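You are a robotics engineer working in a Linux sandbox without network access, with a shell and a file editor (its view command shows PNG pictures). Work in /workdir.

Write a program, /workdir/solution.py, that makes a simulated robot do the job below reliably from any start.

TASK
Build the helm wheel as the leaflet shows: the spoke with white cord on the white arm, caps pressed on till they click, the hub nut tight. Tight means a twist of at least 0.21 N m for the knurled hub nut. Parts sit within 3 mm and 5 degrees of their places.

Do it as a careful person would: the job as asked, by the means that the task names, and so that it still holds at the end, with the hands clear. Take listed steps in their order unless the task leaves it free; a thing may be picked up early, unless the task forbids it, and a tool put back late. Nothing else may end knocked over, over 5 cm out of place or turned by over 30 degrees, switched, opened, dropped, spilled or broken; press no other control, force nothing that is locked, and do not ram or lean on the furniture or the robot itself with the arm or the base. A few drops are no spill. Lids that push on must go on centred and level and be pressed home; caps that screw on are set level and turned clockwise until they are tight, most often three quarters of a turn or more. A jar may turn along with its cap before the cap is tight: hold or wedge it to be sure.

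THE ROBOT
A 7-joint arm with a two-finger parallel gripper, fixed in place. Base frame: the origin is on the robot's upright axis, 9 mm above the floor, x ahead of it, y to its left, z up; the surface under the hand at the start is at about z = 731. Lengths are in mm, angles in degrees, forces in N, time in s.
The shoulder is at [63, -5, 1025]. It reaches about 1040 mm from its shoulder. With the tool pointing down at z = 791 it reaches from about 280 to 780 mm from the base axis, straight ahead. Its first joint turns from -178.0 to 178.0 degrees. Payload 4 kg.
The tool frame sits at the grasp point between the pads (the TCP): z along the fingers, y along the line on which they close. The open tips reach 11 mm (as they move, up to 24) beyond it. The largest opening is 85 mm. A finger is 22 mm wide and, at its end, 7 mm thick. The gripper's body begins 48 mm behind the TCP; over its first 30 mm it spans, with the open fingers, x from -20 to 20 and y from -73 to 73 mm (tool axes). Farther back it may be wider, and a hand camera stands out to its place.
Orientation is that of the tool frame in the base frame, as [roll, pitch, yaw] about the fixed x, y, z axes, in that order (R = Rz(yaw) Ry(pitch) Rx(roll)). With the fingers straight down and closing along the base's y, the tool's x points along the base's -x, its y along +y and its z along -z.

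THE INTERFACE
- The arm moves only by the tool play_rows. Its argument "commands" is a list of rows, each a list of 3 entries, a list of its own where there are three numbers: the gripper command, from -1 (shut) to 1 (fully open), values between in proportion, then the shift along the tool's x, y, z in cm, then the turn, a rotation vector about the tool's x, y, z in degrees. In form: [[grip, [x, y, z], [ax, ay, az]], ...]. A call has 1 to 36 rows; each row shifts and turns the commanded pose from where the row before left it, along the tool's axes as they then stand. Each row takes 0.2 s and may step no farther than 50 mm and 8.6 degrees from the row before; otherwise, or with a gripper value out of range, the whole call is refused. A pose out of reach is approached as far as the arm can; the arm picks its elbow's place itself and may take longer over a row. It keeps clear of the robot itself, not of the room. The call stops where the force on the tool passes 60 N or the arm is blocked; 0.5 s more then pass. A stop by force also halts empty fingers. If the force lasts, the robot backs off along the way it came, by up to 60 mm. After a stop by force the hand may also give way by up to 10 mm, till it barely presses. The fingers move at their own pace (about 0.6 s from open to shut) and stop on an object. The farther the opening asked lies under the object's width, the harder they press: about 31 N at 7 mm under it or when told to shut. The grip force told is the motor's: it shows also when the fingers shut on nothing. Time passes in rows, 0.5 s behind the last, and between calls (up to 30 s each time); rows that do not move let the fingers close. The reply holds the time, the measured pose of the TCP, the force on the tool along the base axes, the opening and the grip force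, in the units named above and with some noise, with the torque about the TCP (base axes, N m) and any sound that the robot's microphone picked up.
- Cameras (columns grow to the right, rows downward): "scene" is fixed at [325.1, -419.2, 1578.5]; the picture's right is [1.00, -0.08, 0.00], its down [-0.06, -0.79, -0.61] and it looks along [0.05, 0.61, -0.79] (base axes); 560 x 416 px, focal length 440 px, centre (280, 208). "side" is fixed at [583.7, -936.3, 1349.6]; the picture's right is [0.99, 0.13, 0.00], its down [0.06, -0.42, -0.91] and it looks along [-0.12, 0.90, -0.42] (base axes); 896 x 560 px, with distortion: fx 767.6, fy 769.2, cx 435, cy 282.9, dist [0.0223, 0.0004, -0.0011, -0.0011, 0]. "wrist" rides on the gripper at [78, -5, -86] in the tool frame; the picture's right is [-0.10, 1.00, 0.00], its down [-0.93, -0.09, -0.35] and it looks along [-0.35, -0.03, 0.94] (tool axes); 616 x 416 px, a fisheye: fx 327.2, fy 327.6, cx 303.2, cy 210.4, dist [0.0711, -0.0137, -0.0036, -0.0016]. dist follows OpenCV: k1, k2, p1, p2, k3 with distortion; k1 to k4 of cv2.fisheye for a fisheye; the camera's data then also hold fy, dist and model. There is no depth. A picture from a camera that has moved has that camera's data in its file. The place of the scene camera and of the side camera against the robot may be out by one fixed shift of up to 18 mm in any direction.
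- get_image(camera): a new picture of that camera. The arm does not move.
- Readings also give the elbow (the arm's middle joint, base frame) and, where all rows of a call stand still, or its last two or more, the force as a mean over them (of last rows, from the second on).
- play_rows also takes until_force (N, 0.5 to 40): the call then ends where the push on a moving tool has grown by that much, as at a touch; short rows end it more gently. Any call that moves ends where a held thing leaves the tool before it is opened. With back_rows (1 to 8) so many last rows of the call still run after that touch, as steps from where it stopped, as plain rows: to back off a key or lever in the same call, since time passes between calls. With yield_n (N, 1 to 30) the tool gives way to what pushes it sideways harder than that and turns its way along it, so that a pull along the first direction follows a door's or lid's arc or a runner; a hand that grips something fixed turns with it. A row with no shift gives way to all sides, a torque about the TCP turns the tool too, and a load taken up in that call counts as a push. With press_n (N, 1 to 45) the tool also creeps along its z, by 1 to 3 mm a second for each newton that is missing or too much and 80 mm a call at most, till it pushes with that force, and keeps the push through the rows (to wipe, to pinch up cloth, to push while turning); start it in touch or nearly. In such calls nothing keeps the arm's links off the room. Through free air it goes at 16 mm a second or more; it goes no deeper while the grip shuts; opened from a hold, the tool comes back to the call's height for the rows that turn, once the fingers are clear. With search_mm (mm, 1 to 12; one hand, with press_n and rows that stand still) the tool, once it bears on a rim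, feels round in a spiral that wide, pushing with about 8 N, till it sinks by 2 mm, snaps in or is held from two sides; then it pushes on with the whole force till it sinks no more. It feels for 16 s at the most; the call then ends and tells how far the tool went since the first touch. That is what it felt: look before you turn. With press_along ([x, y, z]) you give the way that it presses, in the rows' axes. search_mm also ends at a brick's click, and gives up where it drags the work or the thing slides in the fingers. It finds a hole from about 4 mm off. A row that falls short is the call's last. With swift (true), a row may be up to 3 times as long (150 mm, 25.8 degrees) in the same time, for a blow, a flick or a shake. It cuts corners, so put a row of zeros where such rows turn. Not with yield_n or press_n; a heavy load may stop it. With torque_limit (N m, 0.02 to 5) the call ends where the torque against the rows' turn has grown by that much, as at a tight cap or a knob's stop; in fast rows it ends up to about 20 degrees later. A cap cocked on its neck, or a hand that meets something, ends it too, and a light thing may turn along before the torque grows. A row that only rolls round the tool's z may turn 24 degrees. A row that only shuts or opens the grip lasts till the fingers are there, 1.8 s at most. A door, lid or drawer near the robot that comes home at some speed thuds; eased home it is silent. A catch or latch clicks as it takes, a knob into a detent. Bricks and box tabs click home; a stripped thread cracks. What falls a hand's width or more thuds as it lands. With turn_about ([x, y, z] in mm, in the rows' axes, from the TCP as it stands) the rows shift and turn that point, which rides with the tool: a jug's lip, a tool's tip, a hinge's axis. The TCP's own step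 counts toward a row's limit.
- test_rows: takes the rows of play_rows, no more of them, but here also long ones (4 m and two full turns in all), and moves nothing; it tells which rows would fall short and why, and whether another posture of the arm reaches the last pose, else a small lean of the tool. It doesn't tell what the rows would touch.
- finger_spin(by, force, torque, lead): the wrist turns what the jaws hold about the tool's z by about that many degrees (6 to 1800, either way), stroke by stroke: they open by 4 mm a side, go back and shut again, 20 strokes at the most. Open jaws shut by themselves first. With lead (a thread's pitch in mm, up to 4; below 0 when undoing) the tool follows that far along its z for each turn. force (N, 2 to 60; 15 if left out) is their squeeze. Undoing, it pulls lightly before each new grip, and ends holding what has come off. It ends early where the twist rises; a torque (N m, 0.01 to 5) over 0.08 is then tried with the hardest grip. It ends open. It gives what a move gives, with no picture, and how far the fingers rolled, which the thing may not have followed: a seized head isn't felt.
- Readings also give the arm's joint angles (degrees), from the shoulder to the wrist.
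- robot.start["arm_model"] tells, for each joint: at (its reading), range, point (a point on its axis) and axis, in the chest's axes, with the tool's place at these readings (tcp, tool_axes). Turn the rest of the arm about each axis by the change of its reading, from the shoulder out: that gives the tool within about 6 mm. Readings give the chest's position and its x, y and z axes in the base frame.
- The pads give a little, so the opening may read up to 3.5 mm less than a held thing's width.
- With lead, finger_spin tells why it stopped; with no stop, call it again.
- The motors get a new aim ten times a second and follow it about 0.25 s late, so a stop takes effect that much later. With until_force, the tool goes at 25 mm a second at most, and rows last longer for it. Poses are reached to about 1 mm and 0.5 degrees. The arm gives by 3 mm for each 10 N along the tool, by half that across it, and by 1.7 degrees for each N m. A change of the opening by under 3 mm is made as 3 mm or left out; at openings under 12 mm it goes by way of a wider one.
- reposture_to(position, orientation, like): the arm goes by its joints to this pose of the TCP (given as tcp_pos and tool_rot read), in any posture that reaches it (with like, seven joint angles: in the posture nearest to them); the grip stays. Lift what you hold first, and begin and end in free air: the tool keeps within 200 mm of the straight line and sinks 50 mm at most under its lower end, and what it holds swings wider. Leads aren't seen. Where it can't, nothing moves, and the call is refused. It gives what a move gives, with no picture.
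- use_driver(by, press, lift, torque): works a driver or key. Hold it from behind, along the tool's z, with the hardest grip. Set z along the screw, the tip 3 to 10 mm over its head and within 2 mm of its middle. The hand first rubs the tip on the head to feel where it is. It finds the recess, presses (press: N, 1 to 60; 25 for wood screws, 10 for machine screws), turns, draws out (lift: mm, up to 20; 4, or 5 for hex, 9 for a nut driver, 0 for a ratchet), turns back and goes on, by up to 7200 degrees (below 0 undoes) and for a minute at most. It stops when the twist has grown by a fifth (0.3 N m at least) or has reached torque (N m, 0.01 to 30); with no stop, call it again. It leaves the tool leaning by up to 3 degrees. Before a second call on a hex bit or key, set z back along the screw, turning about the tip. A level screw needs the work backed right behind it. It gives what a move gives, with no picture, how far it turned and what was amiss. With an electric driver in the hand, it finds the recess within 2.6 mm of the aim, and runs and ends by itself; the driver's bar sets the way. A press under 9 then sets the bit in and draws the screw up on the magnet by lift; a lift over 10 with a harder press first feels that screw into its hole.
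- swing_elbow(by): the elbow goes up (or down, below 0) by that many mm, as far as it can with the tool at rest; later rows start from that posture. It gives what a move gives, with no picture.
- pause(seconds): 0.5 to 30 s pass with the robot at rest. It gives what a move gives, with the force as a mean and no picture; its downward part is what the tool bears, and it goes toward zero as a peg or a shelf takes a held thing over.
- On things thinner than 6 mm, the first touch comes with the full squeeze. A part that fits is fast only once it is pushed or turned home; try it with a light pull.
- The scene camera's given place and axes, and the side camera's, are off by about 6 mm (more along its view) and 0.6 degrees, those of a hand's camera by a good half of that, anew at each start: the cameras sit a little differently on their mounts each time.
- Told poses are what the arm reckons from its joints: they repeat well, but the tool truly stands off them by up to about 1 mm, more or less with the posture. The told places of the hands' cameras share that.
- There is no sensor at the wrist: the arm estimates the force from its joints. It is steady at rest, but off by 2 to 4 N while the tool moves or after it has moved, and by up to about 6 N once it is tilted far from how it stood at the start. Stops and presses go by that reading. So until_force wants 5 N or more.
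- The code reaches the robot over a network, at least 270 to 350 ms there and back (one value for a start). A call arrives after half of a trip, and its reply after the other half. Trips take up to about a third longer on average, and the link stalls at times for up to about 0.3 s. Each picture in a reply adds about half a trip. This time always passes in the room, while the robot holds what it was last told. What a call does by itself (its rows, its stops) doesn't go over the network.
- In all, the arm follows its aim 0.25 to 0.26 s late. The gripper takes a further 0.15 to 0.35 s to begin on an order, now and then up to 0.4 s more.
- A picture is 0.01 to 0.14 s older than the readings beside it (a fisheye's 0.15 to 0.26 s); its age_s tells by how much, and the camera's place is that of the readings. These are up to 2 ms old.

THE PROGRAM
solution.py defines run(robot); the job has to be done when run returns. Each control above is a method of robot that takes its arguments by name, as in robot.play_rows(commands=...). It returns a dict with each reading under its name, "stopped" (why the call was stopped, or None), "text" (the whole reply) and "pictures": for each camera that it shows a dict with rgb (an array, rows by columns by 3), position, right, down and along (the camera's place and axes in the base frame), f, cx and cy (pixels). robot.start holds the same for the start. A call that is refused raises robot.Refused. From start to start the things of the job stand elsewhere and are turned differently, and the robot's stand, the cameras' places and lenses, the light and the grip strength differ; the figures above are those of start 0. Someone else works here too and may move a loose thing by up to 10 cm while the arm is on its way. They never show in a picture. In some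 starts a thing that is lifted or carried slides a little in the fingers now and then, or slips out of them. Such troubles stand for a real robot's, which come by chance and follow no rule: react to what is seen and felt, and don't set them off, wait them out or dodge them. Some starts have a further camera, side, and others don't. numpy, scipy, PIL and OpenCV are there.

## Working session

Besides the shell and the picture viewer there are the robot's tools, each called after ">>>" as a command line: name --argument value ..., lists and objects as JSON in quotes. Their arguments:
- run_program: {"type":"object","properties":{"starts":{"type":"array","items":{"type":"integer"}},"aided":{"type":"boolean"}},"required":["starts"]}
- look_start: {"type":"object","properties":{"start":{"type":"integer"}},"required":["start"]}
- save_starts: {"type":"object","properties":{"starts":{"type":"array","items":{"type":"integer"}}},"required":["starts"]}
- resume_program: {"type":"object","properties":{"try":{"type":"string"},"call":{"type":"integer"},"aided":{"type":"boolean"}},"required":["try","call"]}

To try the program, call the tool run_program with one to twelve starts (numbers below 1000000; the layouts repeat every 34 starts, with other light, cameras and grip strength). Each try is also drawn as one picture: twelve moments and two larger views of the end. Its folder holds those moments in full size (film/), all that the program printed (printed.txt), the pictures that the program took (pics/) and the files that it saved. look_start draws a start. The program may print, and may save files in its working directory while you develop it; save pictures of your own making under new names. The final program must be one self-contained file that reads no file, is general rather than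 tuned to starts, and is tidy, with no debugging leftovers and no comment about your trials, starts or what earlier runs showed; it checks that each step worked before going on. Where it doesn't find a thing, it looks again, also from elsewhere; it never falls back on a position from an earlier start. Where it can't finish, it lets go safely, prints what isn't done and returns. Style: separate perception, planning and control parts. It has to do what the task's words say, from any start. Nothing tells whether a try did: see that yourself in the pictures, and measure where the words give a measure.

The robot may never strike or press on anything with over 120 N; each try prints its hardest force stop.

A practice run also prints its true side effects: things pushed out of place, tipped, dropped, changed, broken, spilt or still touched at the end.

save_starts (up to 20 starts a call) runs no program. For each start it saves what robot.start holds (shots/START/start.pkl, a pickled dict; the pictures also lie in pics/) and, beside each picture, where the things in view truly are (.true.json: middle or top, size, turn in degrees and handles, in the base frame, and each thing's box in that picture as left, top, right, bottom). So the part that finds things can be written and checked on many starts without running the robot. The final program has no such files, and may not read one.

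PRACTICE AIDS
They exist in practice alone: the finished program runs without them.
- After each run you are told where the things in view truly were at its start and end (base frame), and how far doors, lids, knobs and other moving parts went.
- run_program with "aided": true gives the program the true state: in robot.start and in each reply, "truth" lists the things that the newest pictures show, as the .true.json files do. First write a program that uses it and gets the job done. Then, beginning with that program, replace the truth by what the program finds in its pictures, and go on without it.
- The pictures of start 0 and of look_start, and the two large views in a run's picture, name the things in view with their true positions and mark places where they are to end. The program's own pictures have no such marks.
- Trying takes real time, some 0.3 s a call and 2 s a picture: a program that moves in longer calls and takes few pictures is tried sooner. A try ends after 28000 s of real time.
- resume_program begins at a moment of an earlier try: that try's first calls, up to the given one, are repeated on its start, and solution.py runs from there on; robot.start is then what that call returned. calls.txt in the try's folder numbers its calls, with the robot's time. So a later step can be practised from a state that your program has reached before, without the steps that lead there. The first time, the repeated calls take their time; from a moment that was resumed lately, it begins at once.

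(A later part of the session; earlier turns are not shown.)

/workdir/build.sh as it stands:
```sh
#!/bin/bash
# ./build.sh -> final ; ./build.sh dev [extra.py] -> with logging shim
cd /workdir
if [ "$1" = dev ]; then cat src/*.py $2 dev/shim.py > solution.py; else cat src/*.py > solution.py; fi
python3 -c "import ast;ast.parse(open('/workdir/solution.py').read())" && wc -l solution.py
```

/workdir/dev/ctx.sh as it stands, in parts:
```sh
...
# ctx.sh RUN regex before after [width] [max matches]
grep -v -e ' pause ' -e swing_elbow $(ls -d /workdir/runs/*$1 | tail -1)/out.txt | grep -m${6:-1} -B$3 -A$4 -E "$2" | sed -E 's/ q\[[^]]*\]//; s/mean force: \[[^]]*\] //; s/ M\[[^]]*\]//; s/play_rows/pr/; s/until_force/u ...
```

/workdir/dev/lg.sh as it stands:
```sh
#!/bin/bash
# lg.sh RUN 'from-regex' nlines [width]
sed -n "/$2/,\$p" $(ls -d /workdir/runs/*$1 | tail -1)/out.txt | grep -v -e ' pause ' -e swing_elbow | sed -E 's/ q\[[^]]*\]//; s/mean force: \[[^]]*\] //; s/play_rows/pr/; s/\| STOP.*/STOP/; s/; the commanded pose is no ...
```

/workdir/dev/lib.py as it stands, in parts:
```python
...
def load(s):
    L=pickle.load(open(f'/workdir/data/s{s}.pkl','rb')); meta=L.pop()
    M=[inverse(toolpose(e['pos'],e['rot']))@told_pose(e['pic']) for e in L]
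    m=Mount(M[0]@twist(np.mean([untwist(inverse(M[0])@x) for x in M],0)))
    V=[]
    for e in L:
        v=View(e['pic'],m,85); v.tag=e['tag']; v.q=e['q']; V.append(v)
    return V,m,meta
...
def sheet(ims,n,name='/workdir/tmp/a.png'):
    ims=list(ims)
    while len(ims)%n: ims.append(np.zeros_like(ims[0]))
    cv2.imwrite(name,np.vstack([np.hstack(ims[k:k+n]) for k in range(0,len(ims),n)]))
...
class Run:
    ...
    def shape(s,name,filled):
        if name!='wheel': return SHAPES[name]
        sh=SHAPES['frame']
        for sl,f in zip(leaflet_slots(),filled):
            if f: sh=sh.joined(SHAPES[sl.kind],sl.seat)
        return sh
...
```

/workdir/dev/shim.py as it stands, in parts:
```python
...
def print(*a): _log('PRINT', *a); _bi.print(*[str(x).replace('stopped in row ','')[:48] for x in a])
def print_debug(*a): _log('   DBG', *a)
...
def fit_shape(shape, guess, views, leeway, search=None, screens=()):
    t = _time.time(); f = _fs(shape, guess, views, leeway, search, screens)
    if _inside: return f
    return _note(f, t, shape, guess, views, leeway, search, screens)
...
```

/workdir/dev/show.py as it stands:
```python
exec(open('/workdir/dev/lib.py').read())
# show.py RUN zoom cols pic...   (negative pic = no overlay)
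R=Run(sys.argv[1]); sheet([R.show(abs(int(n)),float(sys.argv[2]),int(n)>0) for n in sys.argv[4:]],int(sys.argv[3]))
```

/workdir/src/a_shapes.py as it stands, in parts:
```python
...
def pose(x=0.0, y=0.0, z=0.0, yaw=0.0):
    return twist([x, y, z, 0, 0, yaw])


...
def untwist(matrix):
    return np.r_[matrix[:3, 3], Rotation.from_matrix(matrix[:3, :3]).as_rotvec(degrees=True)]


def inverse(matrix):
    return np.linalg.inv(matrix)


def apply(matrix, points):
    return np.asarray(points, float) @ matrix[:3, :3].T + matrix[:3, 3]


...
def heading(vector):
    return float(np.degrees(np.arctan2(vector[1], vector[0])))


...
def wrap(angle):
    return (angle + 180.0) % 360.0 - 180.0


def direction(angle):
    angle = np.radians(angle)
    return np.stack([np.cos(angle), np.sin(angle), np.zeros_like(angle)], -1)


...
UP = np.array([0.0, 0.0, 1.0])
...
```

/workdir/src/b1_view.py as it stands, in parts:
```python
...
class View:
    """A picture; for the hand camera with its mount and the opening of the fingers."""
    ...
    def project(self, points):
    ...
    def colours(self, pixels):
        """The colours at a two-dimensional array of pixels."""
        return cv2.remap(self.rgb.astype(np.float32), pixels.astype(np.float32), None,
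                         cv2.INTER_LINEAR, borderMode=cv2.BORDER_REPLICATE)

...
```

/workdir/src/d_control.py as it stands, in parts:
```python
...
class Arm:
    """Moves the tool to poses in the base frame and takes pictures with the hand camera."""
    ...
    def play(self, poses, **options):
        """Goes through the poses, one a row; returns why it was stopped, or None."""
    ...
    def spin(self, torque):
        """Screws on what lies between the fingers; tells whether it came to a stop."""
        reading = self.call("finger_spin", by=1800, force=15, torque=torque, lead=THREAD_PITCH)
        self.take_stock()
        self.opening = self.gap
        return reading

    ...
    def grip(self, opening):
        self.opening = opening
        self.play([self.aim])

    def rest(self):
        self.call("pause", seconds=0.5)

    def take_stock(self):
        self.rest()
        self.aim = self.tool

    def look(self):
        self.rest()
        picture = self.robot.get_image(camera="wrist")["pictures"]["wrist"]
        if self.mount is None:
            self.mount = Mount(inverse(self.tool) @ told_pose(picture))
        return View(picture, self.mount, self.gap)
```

```bash
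cd /workdir && dev/lg.sh 010_start14 '== seat hub nut' 42 420 | grep -v 'DBG time_s' | grep -v -E '^(tcp_pos|tool_rot|ft_force|moment|finger_gap|grasp_force|joint|elbow|chest)'; grep -h 'until_force=25' runs/010*/out.txt | cut -c1-200; cat dev/x2.py | head -30; tail -22 runs/010_start14/calls.txt | cut -c1-150
```

```text
== seat hub nut (1518s)
#647 pr n=20 g=0 d=[-147.3 -254.3 -34.5] | t1277.8 [325.9 510.1 825.8] [179.9 -0.1 51.7] F[-0.6 -0.8 0.4] M[0.19 -0.08 0.04] gap31.6 gf41.8 
#649 PIC 93
   fit nut pic 93 q 0.81 n 106 [-1.01  0.11 -0.   -0.   -0.    0.  ] 0.0s
   fit nut pic 93 q 0.83 n 127 [ 1.66  0.04  0.74  0.   -8.13 -0.  ] 0.0s
   fit wheel pic 93 q 0.86 n 2530 [-0.15  0.17 -0.62 -0.14  0.03  0.03] 0.3s
#650 pr n=1 g=0 d=[1.2 0.4 6.0] | t1281.0 [327.2 510.6 819.6] [179.9 -0.1 51.7] F[-0.7 -0.4 0.5] M[0.19 0.01 -0.02] gap31.6 gf41.3 
#652 pr n=1 g=0 d=[1.0 -0.6 0.0] | t1283.3 [327.1 511.6 819.4] [179.9 -0.1 51.7] F[-0.8 -0.3 0.0] M[0.16 -0.04 -0.08] gap31.6 gf41.7 
#654 pr n=1 g=0 d=[0.4 0.0 0.0] | t1285.7 [327.1 511.6 819.6] [179.9 -0.1 51.7] F[-0.8 -0.2 0.2] M[0.14 -0.04 -0.09] gap31.6 gf41.2 
#656 pr n=1 g=0 d=[0.4 0.0 0.0] | t1288.2 [328.0 512.8 819.8] [179.9 -0.1 51.7] F[-0.9 -1.2 -0.7] M[0.19 -0.08 -0.04] gap31.6 gf41.5 
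#657 pr until_force=10 n=9 g=0 d=[0.0 0.0 22.0] | t1290.4 [327.8 513.1 813.3] [180.0 -0.2 51.7] F[0.0 -0.2 3.0] M[0.17 0.03 -0.05] gap30.8 gf39.8 stopped in row 7: force was asked; the commanded pose now lies on the row's line as far along as the tool got STOP
   DBG height [ 0.49  1.22 10.8 ]
== tighten_nut hub nut (1544s)
#658 finger_spin by=1800 force=15 torque=0.3 lead=1.75 | t1354.1 [327.7 512.1 808.9] [179.7 -0.5 -128.2] F[-0.2 -0.4 1.0] M[0.12 -0.13 0.01] gap47.2 gf0.1 fingers rolled: 900.0 strokes: 6 
mean force: [0.03, -0.29, 1.12]
fingers rolled: 900.0
strokes: 6 {'stopped': None, 'time_s': 1354.1, 'tcp_pos': [327.7, 512.1, 808.9], 'tool_rot': [179.7, -0.5, -128.2], 'ft_force': [-0.2, -0.4, 1.0], 'mean force': [0.03, -0.29, 1.12], 'moment': [0.12, -0.13, 0.01], 'finger_gap': 47.2, 'grasp_force': 0.1, 'joint angles': [80.4, 53.4, 36.1, 75.7, -32.9, 61.8, -167.8], 'elbow': [122.9, 333.8, 1272.9], 'chest position': [-0.1, 0.0, 1024.8], 'chest axes': [[1.0, 0.0, 0.0], 
#661 PIC 94
#662 finger_spin by=1800 force=15 torque=0.3 lead=1.75 | t1417.9 [327.6 512.3 805.5] [179.7 0.2 -128.6] F[-0.1 -0.5 0.4] M[0.09 -0.05 0.02] gap47.2 gf0.1 fingers rolled: 720.0 strokes: 5 
mean force: [0.17, -0.63, 0.4]
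#79 play_rows until_force=25 n=5 g=0 d=[-12.8 -5.5 0.0] | t199.2 [338.4 382.7 785.0] [179.9 -0.2 53.4] F[3.4 1.8 1.6] M[0.05 0.11 0.05] gap11.5 gf31.4 q[42.2 43.1 -18.2 99.9 19.6 40.0 -17.5] 
#81 play_rows until_force=25 n=14 g=0 d=[-41.4 -7.3 0.0] | t209.5 [364.0 443.8 799.5] [179.8 -0.2 55.0] F[1.5 2.6 1.4] M[0.11 -0.06 0.16] gap11.5 gf40.1 q[51.0 46.3 -7.9 85.6 7.9 48.4 -6.7] 
#103 play_rows until_force=25 n=12 g=0 d=[-25.7 22.2 0.0] | t253.6 [401.2 407.3 788.0] [-180.0 -0.2 -10.8] F[4.8 -0.7 -1.5] M[0.37 0.29 -0.08] gap11.5 gf38.1 q[49.8 46.3 -0.4 87.7 0.7 45.9 -61.3] 
#80 play_rows until_force=25 n=12 g=0 d=[32.3 -10.6 0.0] | t202.6 [413.3 84.5 784.9] [179.8 0.2 11.7] F[-0.8 -3.0 0.2] M[0.13 -0.04 -0.03] gap11.2 gf28.7 q[16.6 32.9 4.4 121.7 -4.9 25.9 3.2] 
#103 play_rows until_force=25 n=20 g=0 d=[54.2 -20.7 0.1] | t262.9 [415.8 77.7 784.4] [-180.0 -0.1 9.1] F[0.1 -1.4 -1.5] M[0.11 0.08 0.07] gap11.2 gf29.3 q[13.5 32.9 2.0 121.7 -2.5 25.3 -0.5] 

def run(robot):
    b=Builder(robot); arm=b.arm
    def rec(tag,base):
        a=arm.tool; arm.rest()
        R=pose(yaw=-az)[:3,:3]
        print_debug(tag,'aim',R@(arm.aim-base)[:3,3],'err',R@(arm.tool-arm.aim)[:3,3],'rot',untwist(inverse(arm.aim)@arm.tool)[3:],'pre',R@(a-arm.tool)[:3,3])
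    for r,az in ((560,30),(340,40)):
        base=pointing_down(b.reach.at(r,az,1000),az)
        base[2,3]=860 if r<400 else 900
        b.travel(base); rec('start',base)
        for ax in (0,1):
            for sg in (1,-1):
                for k in range(8):
                    d=[0,0,0]; d[ax]=.3*sg; arm.move(arm.aim@pose(*d)); rec('step%d'%ax,base)
        for ax in (0,1):
            for o in (0,0,.3,.6,.9,1.2,.9,.6,.3,0):
                d=[0,0,0]; d[ax]=o; g=base@pose(*d)
                arm.follow([raised(g,6),raised(g,6),raised(g,3),g]); rec('updown%d'%ax,base)
        for o in (0,0,.3,.6,.9,1.2,.9,.6,.3,0):
            g=base@pose(o,o)
            arm.follow([g@pose(3,3,-6,1.5),g@pose(3,3,-6,1.5),raised(g,4),raised(g,2),g]); rec('swoop',base)
        for k in range(4): arm.feel_to(raised(arm.aim,-4),step=2.5); rec('down',base)
        arm.move(raised(arm.aim,60))
666 1485.4 s finger_spin
667 1486.7 s pause
668 1488.1 s pause
669 1488.4 s get_image
670 1490.2 s play_rows
671 1491.2 s play_rows
672 1492.8 s play_rows
673 1494.2 s play_rows
674 1495.6 s pause
675 1496.0 s get_image
676 1500.1 s play_rows
677 1501.5 s pause
678 1501.8 s get_image
679 1505.2 s play_rows
680 1506.5 s pause
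681 1506.8 s get_image
682 1510.2 s play_rows
683 1511.6 s pause
684 1511.9 s get_image
685 1515.3 s play_rows
686 1516.7 s pause
687 1517.0 s get_image
```

```bash
cd /workdir && for s in 0 4 9 14 21 22; do echo S$s; grep -A400 '== seat hub nut' runs/010_start$s/out.txt | grep -E '^#[0-9]+ (finger_spin|play_rows until)' | sed -E 's/mean force: \[[^]]*\] //; s/by=.*lead=1.75//; s/\| STOP.*//; s/stopped in row.*//' | cut -c1-260; done; python3 dev/show.py 010_start14 1.4 2 93 -94 -96 97
```

```text
S0
#740 play_rows until_force=10 n=9 g=0 d=[0.0 0.0 22.0] | t1474.5 [337.3 381.2 807.3] [-179.9 -0.1 48.9] F[-0.8 0.5 2.0] M[-0.23 -0.13 0.14] gap30.8 gf30.4 q[47.4 39.4 -9.6 99.7 9.0 41.6 -12.7] 
#741 finger_spin  | t1538.6 [338.9 383.7 804.7] [-179.5 0.2 -150.9] F[-0.1 1.1 1.0] M[-0.22 -0.02 0.12] gap47.5 gf0.1 q[81.8 45.7 44.5 100.5 -39.6 50.7 -170.7] fingers rolled: 920.0 strokes: 6 
#745 finger_spin  | t1601.6 [339.9 383.6 802.3] [-179.5 -0.2 -151.1] F[-0.4 -0.3 0.9] M[-0.19 0.07 0.05] gap47.5 gf0.1 q[81.5 46.2 44.3 100.1 -39.8 51.1 -170.7] fingers rolled: 720.0 strokes: 5 
#749 finger_spin  | t1659.4 [339.2 383.4 801.6] [179.6 -0.5 -84.9] F[0.0 0.2 1.3] M[-0.17 -0.07 -0.06] gap47.5 gf0.0 q[71.0 41.8 26.8 99.5 -24.8 45.3 -117.1] fingers rolled: 501.0 strokes: 5 stopped: the twist at the wrist rose to the torque asked for 
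S4
#681 play_rows until_force=10 n=9 g=0 d=[-0.1 0.0 22.0] | t1354.2 [386.9 462.9 825.2] [-179.9 0.1 63.4] F[-1.7 0.2 -0.8] M[0.01 -0.19 -0.14] gap31.9 gf21.8 q[51.4 47.3 -5.9 77.2 5.1 55.9 5.1] 
#682 finger_spin  | t1418.9 [387.1 463.7 821.3] [180.0 0.5 -136.6] F[-0.4 -0.2 -0.1] M[0.14 -0.03 0.03] gap48.4 gf0.0 q[74.1 50.8 36.8 79.1 -32.3 60.2 -168.2] fingers rolled: 920.0 strokes: 6 
#686 finger_spin  | t1483.5 [387.0 464.0 817.9] [-179.9 0.5 -136.5] F[-1.5 -0.1 -0.1] M[0.09 -0.14 0.05] gap48.0 gf0.0 q[74.1 51.1 36.6 79.1 -32.3 59.9 -168.2] fingers rolled: 720.0 strokes: 5 
#690 finger_spin  | t1557.0 [387.0 464.1 816.4] [-180.0 0.4 -138.5] F[-0.3 1.6 0.3] M[-0.13 0.04 0.13] gap47.7 gf0.1 q[74.0 51.2 36.6 79.2 -32.5 59.7 -170.0] fingers rolled: 613.0 strokes: 7 
#694 finger_spin  | t1615.0 [386.9 463.8 816.5] [179.9 -0.2 39.8] F[-1.4 -1.3 0.4] M[0.31 -0.11 0.04] gap47.7 gf0.1 q[50.4 48.0 -8.1 77.7 7.6 54.6 -20.4] fingers rolled: 360.0 strokes: 5 stopped: the twist at the wrist rose to the torque asked for 
S9
#626 play_rows until_force=10 n=9 g=0 d=[1.5 0.0 21.9] | t1298.9 [416.3 78.4 808.9] [179.9 3.7 25.0] F[1.0 -0.8 -0.6] M[0.19 -0.03 0.17] gap30.7 gf28.2 q[10.0 31.4 -4.0 116.8 5.0 35.6 7.3] 
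#627 finger_spin  | t1365.9 [415.9 77.8 806.8] [-177.1 -2.6 154.8] F[1.5 -0.6 -0.2] M[0.26 -0.07 0.12] gap47.7 gf0.0 q[52.5 44.2 60.1 118.3 -47.9 51.7 -169.3] fingers rolled: 950.0 strokes: 6 
#631 finger_spin  | t1429.3 [415.5 77.6 805.9] [-178.0 -2.5 154.7] F[1.6 0.7 -1.3] M[0.02 0.15 0.08] gap47.7 gf0.2 q[51.6 43.5 59.1 119.0 -48.6 50.6 -168.4] fingers rolled: 720.0 strokes: 5 
#635 finger_spin  | t1486.7 [415.9 77.9 805.4] [177.2 -1.7 -107.1] F[1.9 -0.9 -1.1] M[0.13 0.1 -0.02] gap47.7 gf0.1 q[35.8 34.3 33.0 118.4 -28.6 38.8 -90.8] fingers rolled: 501.0 strokes: 5 stopped: the twist at the wrist rose to the torque asked for 
S14
#657 play_rows until_force=10 n=9 g=0 d=[0.0 0.0 22.0] | t1290.4 [327.8 513.1 813.3] [180.0 -0.2 51.7] F[0.0 -0.2 3.0] M[0.17 0.03 -0.05] gap30.8 gf39.8 q[67.1 49.2 8.9 75.4 -8.1 55.9 -4.9] 
#658 finger_spin  | t1354.1 [327.7 512.1 808.9] [179.7 -0.5 -128.2] F[-0.2 -0.4 1.0] M[0.12 -0.13 0.01] gap47.2 gf0.1 q[80.4 53.4 36.1 75.7 -32.9 61.8 -167.8] fingers rolled: 900.0 strokes: 6 
#662 finger_spin  | t1417.9 [327.6 512.3 805.5] [179.7 0.2 -128.6] F[-0.1 -0.5 0.4] M[0.09 -0.05 0.02] gap47.2 gf0.1 q[80.0 53.0 34.7 76.8 -32.1 59.8 -168.6] fingers rolled: 720.0 strokes: 5 
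#666 finger_spin  | t1485.4 [327.6 512.3 803.6] [-179.9 0.9 39.8] F[-1.7 0.0 0.8] M[0.05 -0.24 -0.04] gap47.2 gf0.0 q[58.3 50.9 -7.4 74.2 6.3 56.1 -26.7] fingers rolled: 540.0 strokes: 6 stopped: the twist at the wrist rose to the torque asked for 
S21
#683 play_rows until_force=10 n=9 g=0 d=[0.0 0.0 22.0] | t1325.3 [362.3 442.3 826.2] [179.7 0.5 47.7] F[-0.8 -0.3 1.1] M[0.16 -0.1 0.16] gap30.8 gf39.3 q[54.9 43.8 -1.3 84.2 1.4 52.6 -9.0] 
#684 finger_spin  | t1389.5 [364.3 443.8 821.4] [179.1 -0.4 -142.5] F[2.1 -0.7 1.7] M[0.08 0.41 0.21] gap47.1 gf0.1 q[76.7 48.5 39.1 85.5 -34.8 58.6 -171.0] fingers rolled: 910.0 strokes: 6 
#688 finger_spin  | t1452.6 [364.4 443.8 817.8] [179.7 0.4 -143.2] F[0.7 -1.1 -0.1] M[0.2 0.1 0.05] gap47.1 gf0.1 q[77.2 48.6 38.9 86.4 -34.5 56.9 -172.0] fingers rolled: 720.0 strokes: 5 
#692 finger_spin  | t1510.7 [364.0 443.5 816.3] [-179.7 0.5 -84.6] F[1.4 -0.7 1.5] M[0.07 0.21 0.11] gap47.1 gf0.0 q[69.5 45.6 24.3 86.3 -22.0 52.3 -122.8] fingers rolled: 502.0 strokes: 5 stopped: the twist at the wrist rose to the torque asked for 
S22
#756 play_rows until_force=10 n=9 g=0 d=[1.3 0.0 22.0] | t1460.0 [520.7 66.1 819.5] [-179.7 3.5 22.2] F[-0.9 0.0 1.3] M[0.12 -0.21 0.19] gap32.0 gf43.1 q[-6.8 41.7 -24.0 96.0 20.9 50.5 -4.1] 
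#757 finger_spin  | t1528.0 [523.2 67.2 817.0] [-177.6 -2.9 161.7] F[-1.1 -0.4 0.4] M[0.04 -0.36 0.24] gap48.2 gf0.1 q[40.5 49.4 54.1 97.4 -42.9 60.6 -169.7] fingers rolled: 940.0 strokes: 6 
#761 finger_spin  | t1592.5 [523.3 66.6 815.9] [-178.7 -2.9 162.2] F[0.2 0.0 1.2] M[0.01 -0.09 0.06] gap47.2 gf0.1 q[39.4 48.7 52.7 97.9 -43.1 59.8 -168.7] fingers rolled: 720.0 strokes: 5 
#765 finger_spin  | t1650.5 [523.0 66.6 815.0] [177.3 -1.0 -95.0] F[0.5 -0.9 0.7] M[0.03 0.19 0.18] gap47.2 gf0.0 q[25.2 40.9 26.5 97.9 -21.8 49.4 -84.1] fingers rolled: 475.0 strokes: 5 stopped: the twist at the wrist rose to the torque asked for 
```

View /workdir/tmp/a.png

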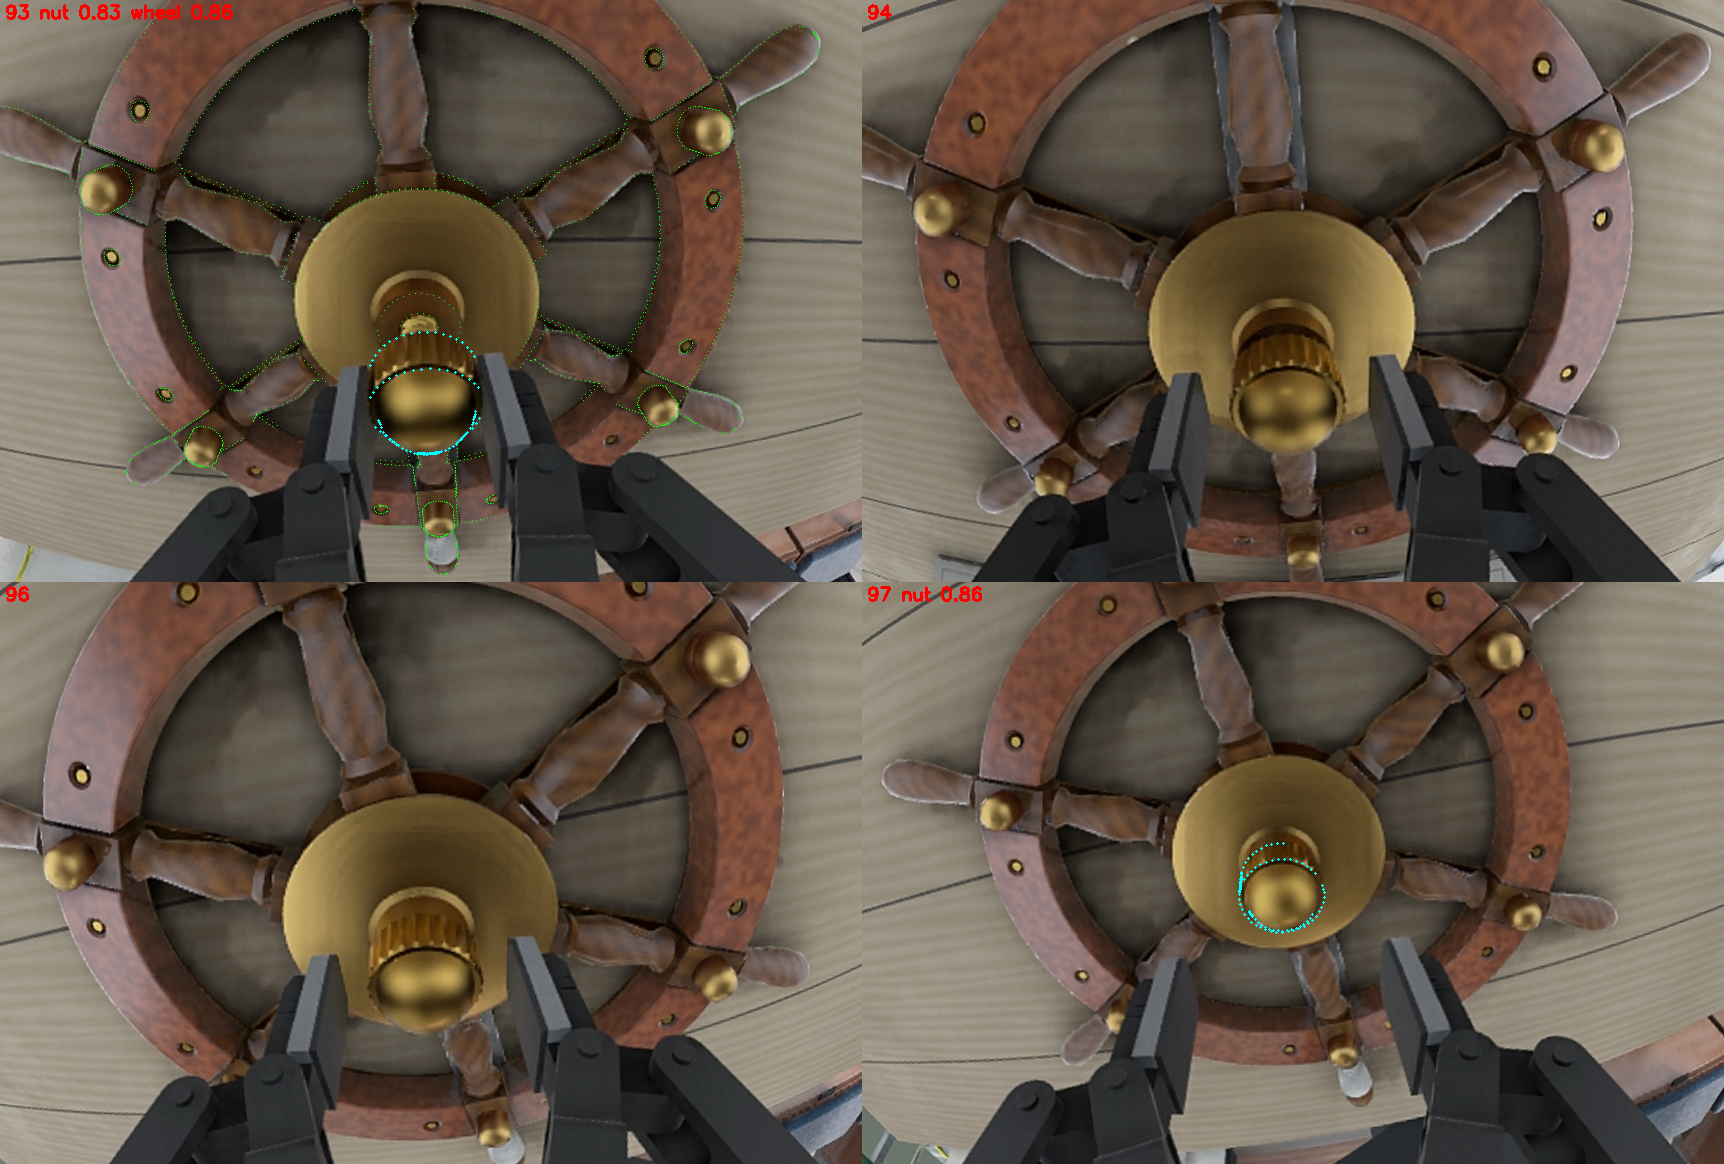

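```bash
cd /workdir && cat > dev/x3.py <<'EOF'

def run(robot):
    arm=Arm(robot); arm.look(); arm.grip(0); arm.rest()
    for k in range(30):
        arm.play([arm.aim@pose(yaw=0.3 if k<15 else 1.0)]); arm.rest()
        print_debug('roll',k,'lag %.1f'%untwist(inverse(arm.tool)@arm.aim)[5],'Mz',arm.reading['moment'][2],arm.reading['grasp_force'],arm.reading['tool_rot'][2])
        if k in(0,14,29): arm.look()
    arm.grip(47); arm.take_stock(); arm.look()
    for k in range(4):
        arm.play([arm.aim@pose(yaw=1.0)]); arm.rest()
        print_debug('free',k,'lag %.1f'%untwist(inverse(arm.tool)@arm.aim)[5],'Mz',arm.reading['moment'][2])
    for t in (.45,.6,.9):
        arm.spin(t); arm.look()
EOF
./build.sh dev dev/x3.py
```

```text
1768 solution.py
```

>>> resume_program --try "010_start14" --call 668 --aided true

```text
start 14: the program ran to its end; ended at 1741 s after 94 calls; force stops 0; side effects: none; picture: runs/012_start14/film.png
truly, at the start (base frame, mm): wheel frame middle [328.0, 512.0, 762.0], turned -129.0 degrees; king spoke middle [170.0, 715.0, 745.0], turned -34.0 degrees; spoke middle [592.0, 274.0, 745.0], turned -25.0 degrees; spoke middle [24.0, 665.0, 745.0], turned 150.0 degrees; spoke middle [548.0, 226.0, 745.0], turned -29.0 degrees; spoke middle [119.0, 652.0, 745.0], turned -39.0 degrees; spoke middle [187.0, 761.0, 745.0], turned -37.0 degrees; rim piece middle [531.0, 400.0, 745.0], turned 45.0 degrees; rim piece middle [558.0, 140.0, 745.0], turned -57.0 degrees; rim piece middle [739.0, -12.0, 745.0], turned 123.0 degrees; rim piece middle [216.0, 837.0, 745.0], turned -32.0 degrees; rim piece middle [-69.0, 608.0, 745.0], turned -69.0 degrees; rim piece middle [814.0, 383.0, 745.0], turned 68.0 degrees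; hub plate middle [747.0, 167.0, 743.0], turned -125.0 degrees; pin cap middle [555.0, 20.0, 742.0], turned 149.0 degrees; pin cap middle [512.0, 35.0, 742.0], turned 138.0 degrees
truly, at the end (base frame, mm): wheel frame middle [327.0, 513.0, 762.0], turned -128.0 degrees; king spoke middle [258.0, 425.0, 749.0], turned -128.0 degrees; spoke middle [368.0, 409.0, 749.0], turned -68.0 degrees; spoke middle [217.0, 529.0, 749.0], turned 172.0 degrees; spoke middle [437.0, 497.0, 749.0], turned -8.0 degrees; spoke middle [286.0, 616.0, 749.0], turned 112.0 degrees; spoke middle [396.0, 600.0, 749.0], turned 52.0 degrees; rim piece middle [310.0, 397.0, 749.0], turned 172.0 degrees; rim piece middle [219.0, 470.0, 749.0], turned 112.0 degrees; rim piece middle [418.0, 440.0, 749.0], turned -128.0 degrees; rim piece middle [435.0, 556.0, 749.0], turned -68.0 degrees; rim piece middle [344.0, 628.0, 749.0], turned -8.0 degrees; rim piece middle [236.0, 585.0, 749.0], turned 52.0 degrees; hub plate middle [327.0, 513.0, 767.0], turned -88.0 degrees; pin cap middle [447.0, 495.0, 767.0], turned -68.0 degrees; pin cap middle [207.0, 530.0, 767.0], turned 160.0 degrees
```

```bash
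cd /workdir; grep -E 'DBG|finger_spin' runs/012_start14/out.txt | sed -E 's/mean force: \[[^]]*\] //; s/ q\[[^]]*\]//; s/\| STOP.*//' | cut -c1-330; ls runs/012_start14/pics | tail -20 | tr '\n' ' '
```

```text
   DBG roll 0 lag 0.3 Mz -0.03 41.7 39.8
   DBG roll 1 lag 0.3 Mz -0.02 41.6 39.5
   DBG roll 2 lag 0.5 Mz 0.02 41.5 39.4
   DBG roll 3 lag 0.5 Mz -0.08 41.2 39.1
   DBG roll 4 lag 0.5 Mz 0.03 41.8 38.8
   DBG roll 5 lag 0.6 Mz 0.08 41.8 38.6
   DBG roll 6 lag 0.6 Mz 0.06 42.2 38.3
   DBG roll 7 lag 0.7 Mz 0.2 41.9 38.1
   DBG roll 8 lag 0.8 Mz 0.33 41.8 37.9
   DBG roll 9 lag 0.5 Mz 0.03 41.6 37.3
   DBG roll 10 lag 0.7 Mz 0.02 41.9 37.2
   DBG roll 11 lag 0.9 Mz 0.09 41.6 37.1
   DBG roll 12 lag 0.7 Mz 0.21 42.1 36.6
   DBG roll 13 lag 0.6 Mz 0.22 41.6 36.2
   DBG roll 14 lag 0.8 Mz 0.31 41.6 36.1
   DBG roll 15 lag 0.9 Mz 0.54 41.5 35.2
   DBG roll 16 lag 1.0 Mz 0.58 42.2 34.3
   DBG roll 17 lag 0.9 Mz 0.29 41.2 33.2
   DBG roll 18 lag 1.0 Mz 0.16 41.7 32.3
   DBG roll 19 lag 0.7 Mz 0.08 42.2 31.0
   DBG roll 20 lag 0.6 Mz 0.24 41.7 29.9
   DBG roll 21 lag 0.6 Mz 0.26 42.1 28.9
   DBG roll 22 lag 0.5 Mz 0.46 41.5 27.8
   DBG roll 23 lag 0.8 Mz 0.1 41.7 27.1
   DBG roll 24 lag 0.7 Mz 0.13 42.0 26.0
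   DBG roll 25 lag 0.5 Mz 0.14 41.3 24.8
   DBG roll 26 lag 0.7 Mz 0.35 41.6 24.0
   DBG roll 27 lag 0.4 Mz -0.07 42.4 22.7
   DBG roll 28 lag 0.5 Mz 0.23 41.8 21.8
   DBG roll 29 lag 0.6 Mz 0.21 41.2 20.9
   DBG free 0 lag 0.0 Mz -0.08
   DBG free 1 lag 0.0 Mz 0.01
   DBG free 2 lag 0.0 Mz 0.01
   DBG free 3 lag 0.0 Mz -0.09
#83 finger_spin by=1800 force=15 torque=0.45 lead=1.75 | t1595.3 [326.9 512.3 803.2] [179.8 1.1 5.0] F[0.0 0.0 0.5] M[0.08 -0.08 0.04] gap48.4 gf0.1 fingers rolled: 11.0 strokes: 2 stopped: the twist at the wrist rose to the torque asked for 
#87 finger_spin by=1800 force=15 torque=0.6 lead=1.75 | t1659.5 [327.5 512.5 802.9] [179.7 -0.7 -140.2] F[1.5 0.7 1.0] M[0.1 0.12 -0.11] gap46.8 gf0.1 fingers rolled: 550.0 strokes: 7 
#91 finger_spin by=1800 force=15 torque=0.9 lead=1.75 | t1737.4 [326.2 512.6 802.8] [179.8 0.8 -9.2] F[0.5 -1.2 0.1] M[0.29 0.05 -0.03] gap47.2 gf0.1 fingers rolled: 407.0 strokes: 7 
728_wrist.json 728_wrist.png 734_wrist.json 734_wrist.png 764_wrist.json 764_wrist.png 797_wrist.json 797_wrist.png 801_wrist.json 801_wrist.png 813_wrist.json 813_wrist.png 818_wrist.json 818_wrist.png 822_wrist.json 822_wrist.png 
```

```bash
cd /workdir && cat > tmp/t.py <<'EOF'
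exec(open('/workdir/dev/lib.py').read())
R=Run('010_start14'); F=R.benches[-1]['frame']; ims=[]
W=R.shape('wheel',[True]*19+[False])
for f in sorted(glob.glob('/workdir/runs/012_start14/pics/[78]*_wrist.png')):
    p=json.load(open(f[:-3]+'json')); p['rgb']=cv2.imread(f)[...,::-1].copy(); v=View(p,R.mount,40)
    w=fit_shape(W,F,[v],(2,2,1,.1,.1,2),(3,3,0,0,0,2)); print(f[-14:],w.quality,untwist(inverse(F)@w.place))
    x,y=np.meshgrid(*[np.arange(-30,30,.15)]*2); P=apply(w.place,np.stack([x,-y,0*x+54],-1))
    ims.append((v.colours(v.project(P))[...,::-1]*1.5).clip(0,255).astype(np.uint8))
sheet(ims,4)
EOF
python3 tmp/t.py
```

```text
/728_wrist.png 0.8885941644562334 [ 0.28  0.18 -0.36 -0.07  0.1  -0.09]
/734_wrist.png 0.8673036093418259 [ 0.26  0.09 -0.36 -0.07  0.12 -0.11]
/764_wrist.png 0.8764236902050114 [ 0.24  0.17 -0.17 -0.05  0.19 -0.1 ]
/797_wrist.png 0.857795545402627 [ 0.26 -0.16 -0.24 -0.06  0.14 -0.13]
/801_wrist.png 0.8848137535816619 [ 0.05 -0.05 -0.33 -0.07  0.17 -0.12]
/813_wrist.png 0.8578224101479915 [ 0.41 -0.32 -0.09 -0.07  0.11 -0.15]
/818_wrist.png 0.8849945235487404 [-0.79 -0.1  -0.36 -0.22 -0.15 -0.09]
/822_wrist.png 0.8582887700534759 [ 0.26 -0.81 -0.28 -0.04  0.06 -0.17]
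```

View /workdir/tmp/a.png

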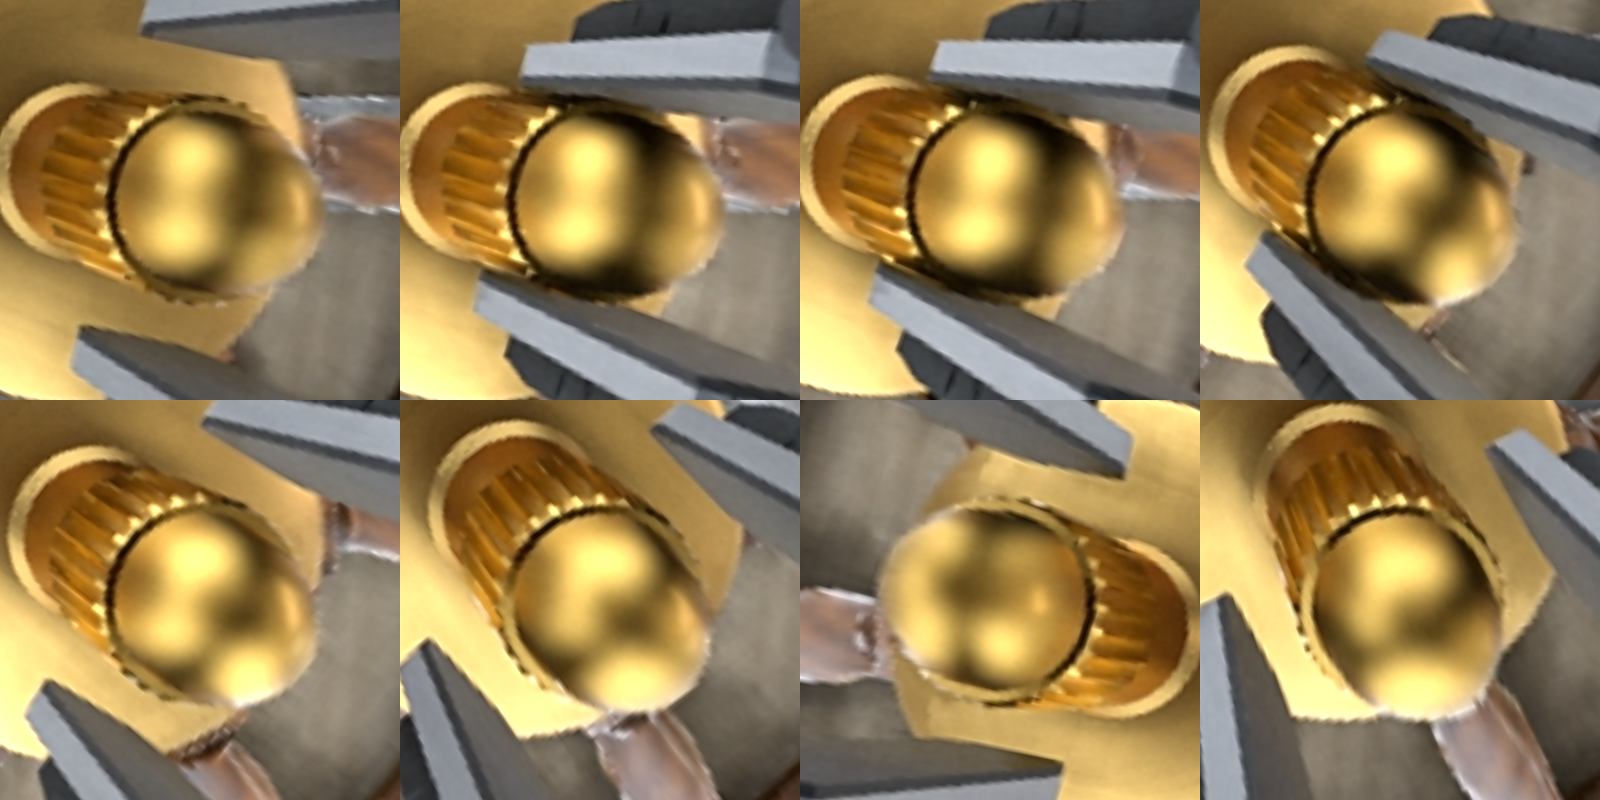

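```bash
cd /workdir && cat > tmp/t.py <<'EOF'
exec(open('/workdir/dev/lib.py').read())
R=Run('010_start14'); F=R.benches[-1]['frame']; ims=[]
W=R.shape('wheel',[True]*19+[False])
for f in sorted(glob.glob('/workdir/runs/012_start14/pics/[78]*_wrist.png')):
    p=json.load(open(f[:-3]+'json')); p['rgb']=cv2.imread(f)[...,::-1].copy(); v=View(p,R.mount,40)
    w=fit_shape(W,F,[v],(2,2,0,0,0,2),(3,3,0,0,0,2))
    a,z=np.meshgrid(np.arange(-90,270,.2),np.arange(57,39,-.15)); P=apply(w.place,15.6*direction(a)+z[...,None]*UP)
    im=v.colours(v.project(P)); ims.append((im[...,::-1]*1.7).clip(0,255).astype(np.uint8))
    c=heading(apply(inverse(w.place),v.eye)); g=im[12:26].mean((0,2)); g=g-ndimage.gaussian_filter1d(g,40); win=np.cos(np.radians(np.clip(wrap(a[0]-c),-45,45)*2))
    print(f[-14:],'cam %.0f'%c,[(n,round(abs(s)/1e3,1),round(np.degrees(np.angle(s))/n,1)) for n in(24,28,30) for s in [(g*win*np.exp(1j*n*np.radians(a[0]))).sum()]])
sheet(ims,1)
EOF
python3 tmp/t.py | sed 's/np.float64//g'
```

```text
/728_wrist.png cam 166 [(24, (2.0), (-7.1)), (28, (2.6), (4.6)), (30, (1.0), (3.6))]
/734_wrist.png cam 166 [(24, (2.5), (-6.9)), (28, (2.6), (4.7)), (30, (0.8), (3.9))]
/764_wrist.png cam 163 [(24, (1.4), (6.0)), (28, (2.6), (4.1)), (30, (0.8), (2.2))]
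/797_wrist.png cam 147 [(24, (1.5), (-7.0)), (28, (3.1), (1.1)), (30, (2.6), (-2.2))]
/801_wrist.png cam 147 [(24, (1.2), (6.8)), (28, (3.5), (1.1)), (30, (2.4), (-2.1))]
/813_wrist.png cam 132 [(24, (1.0), (-4.3)), (28, (3.0), (1.4)), (30, (2.4), (-2.7))]
/818_wrist.png cam -13 [(24, (2.4), (-3.4)), (28, (3.2), (-4.6)), (30, (2.0), (-5.2))]
/822_wrist.png cam 118 [(24, (2.1), (-2.4)), (28, (4.1), (0.8)), (30, (3.3), (-3.8))]
```

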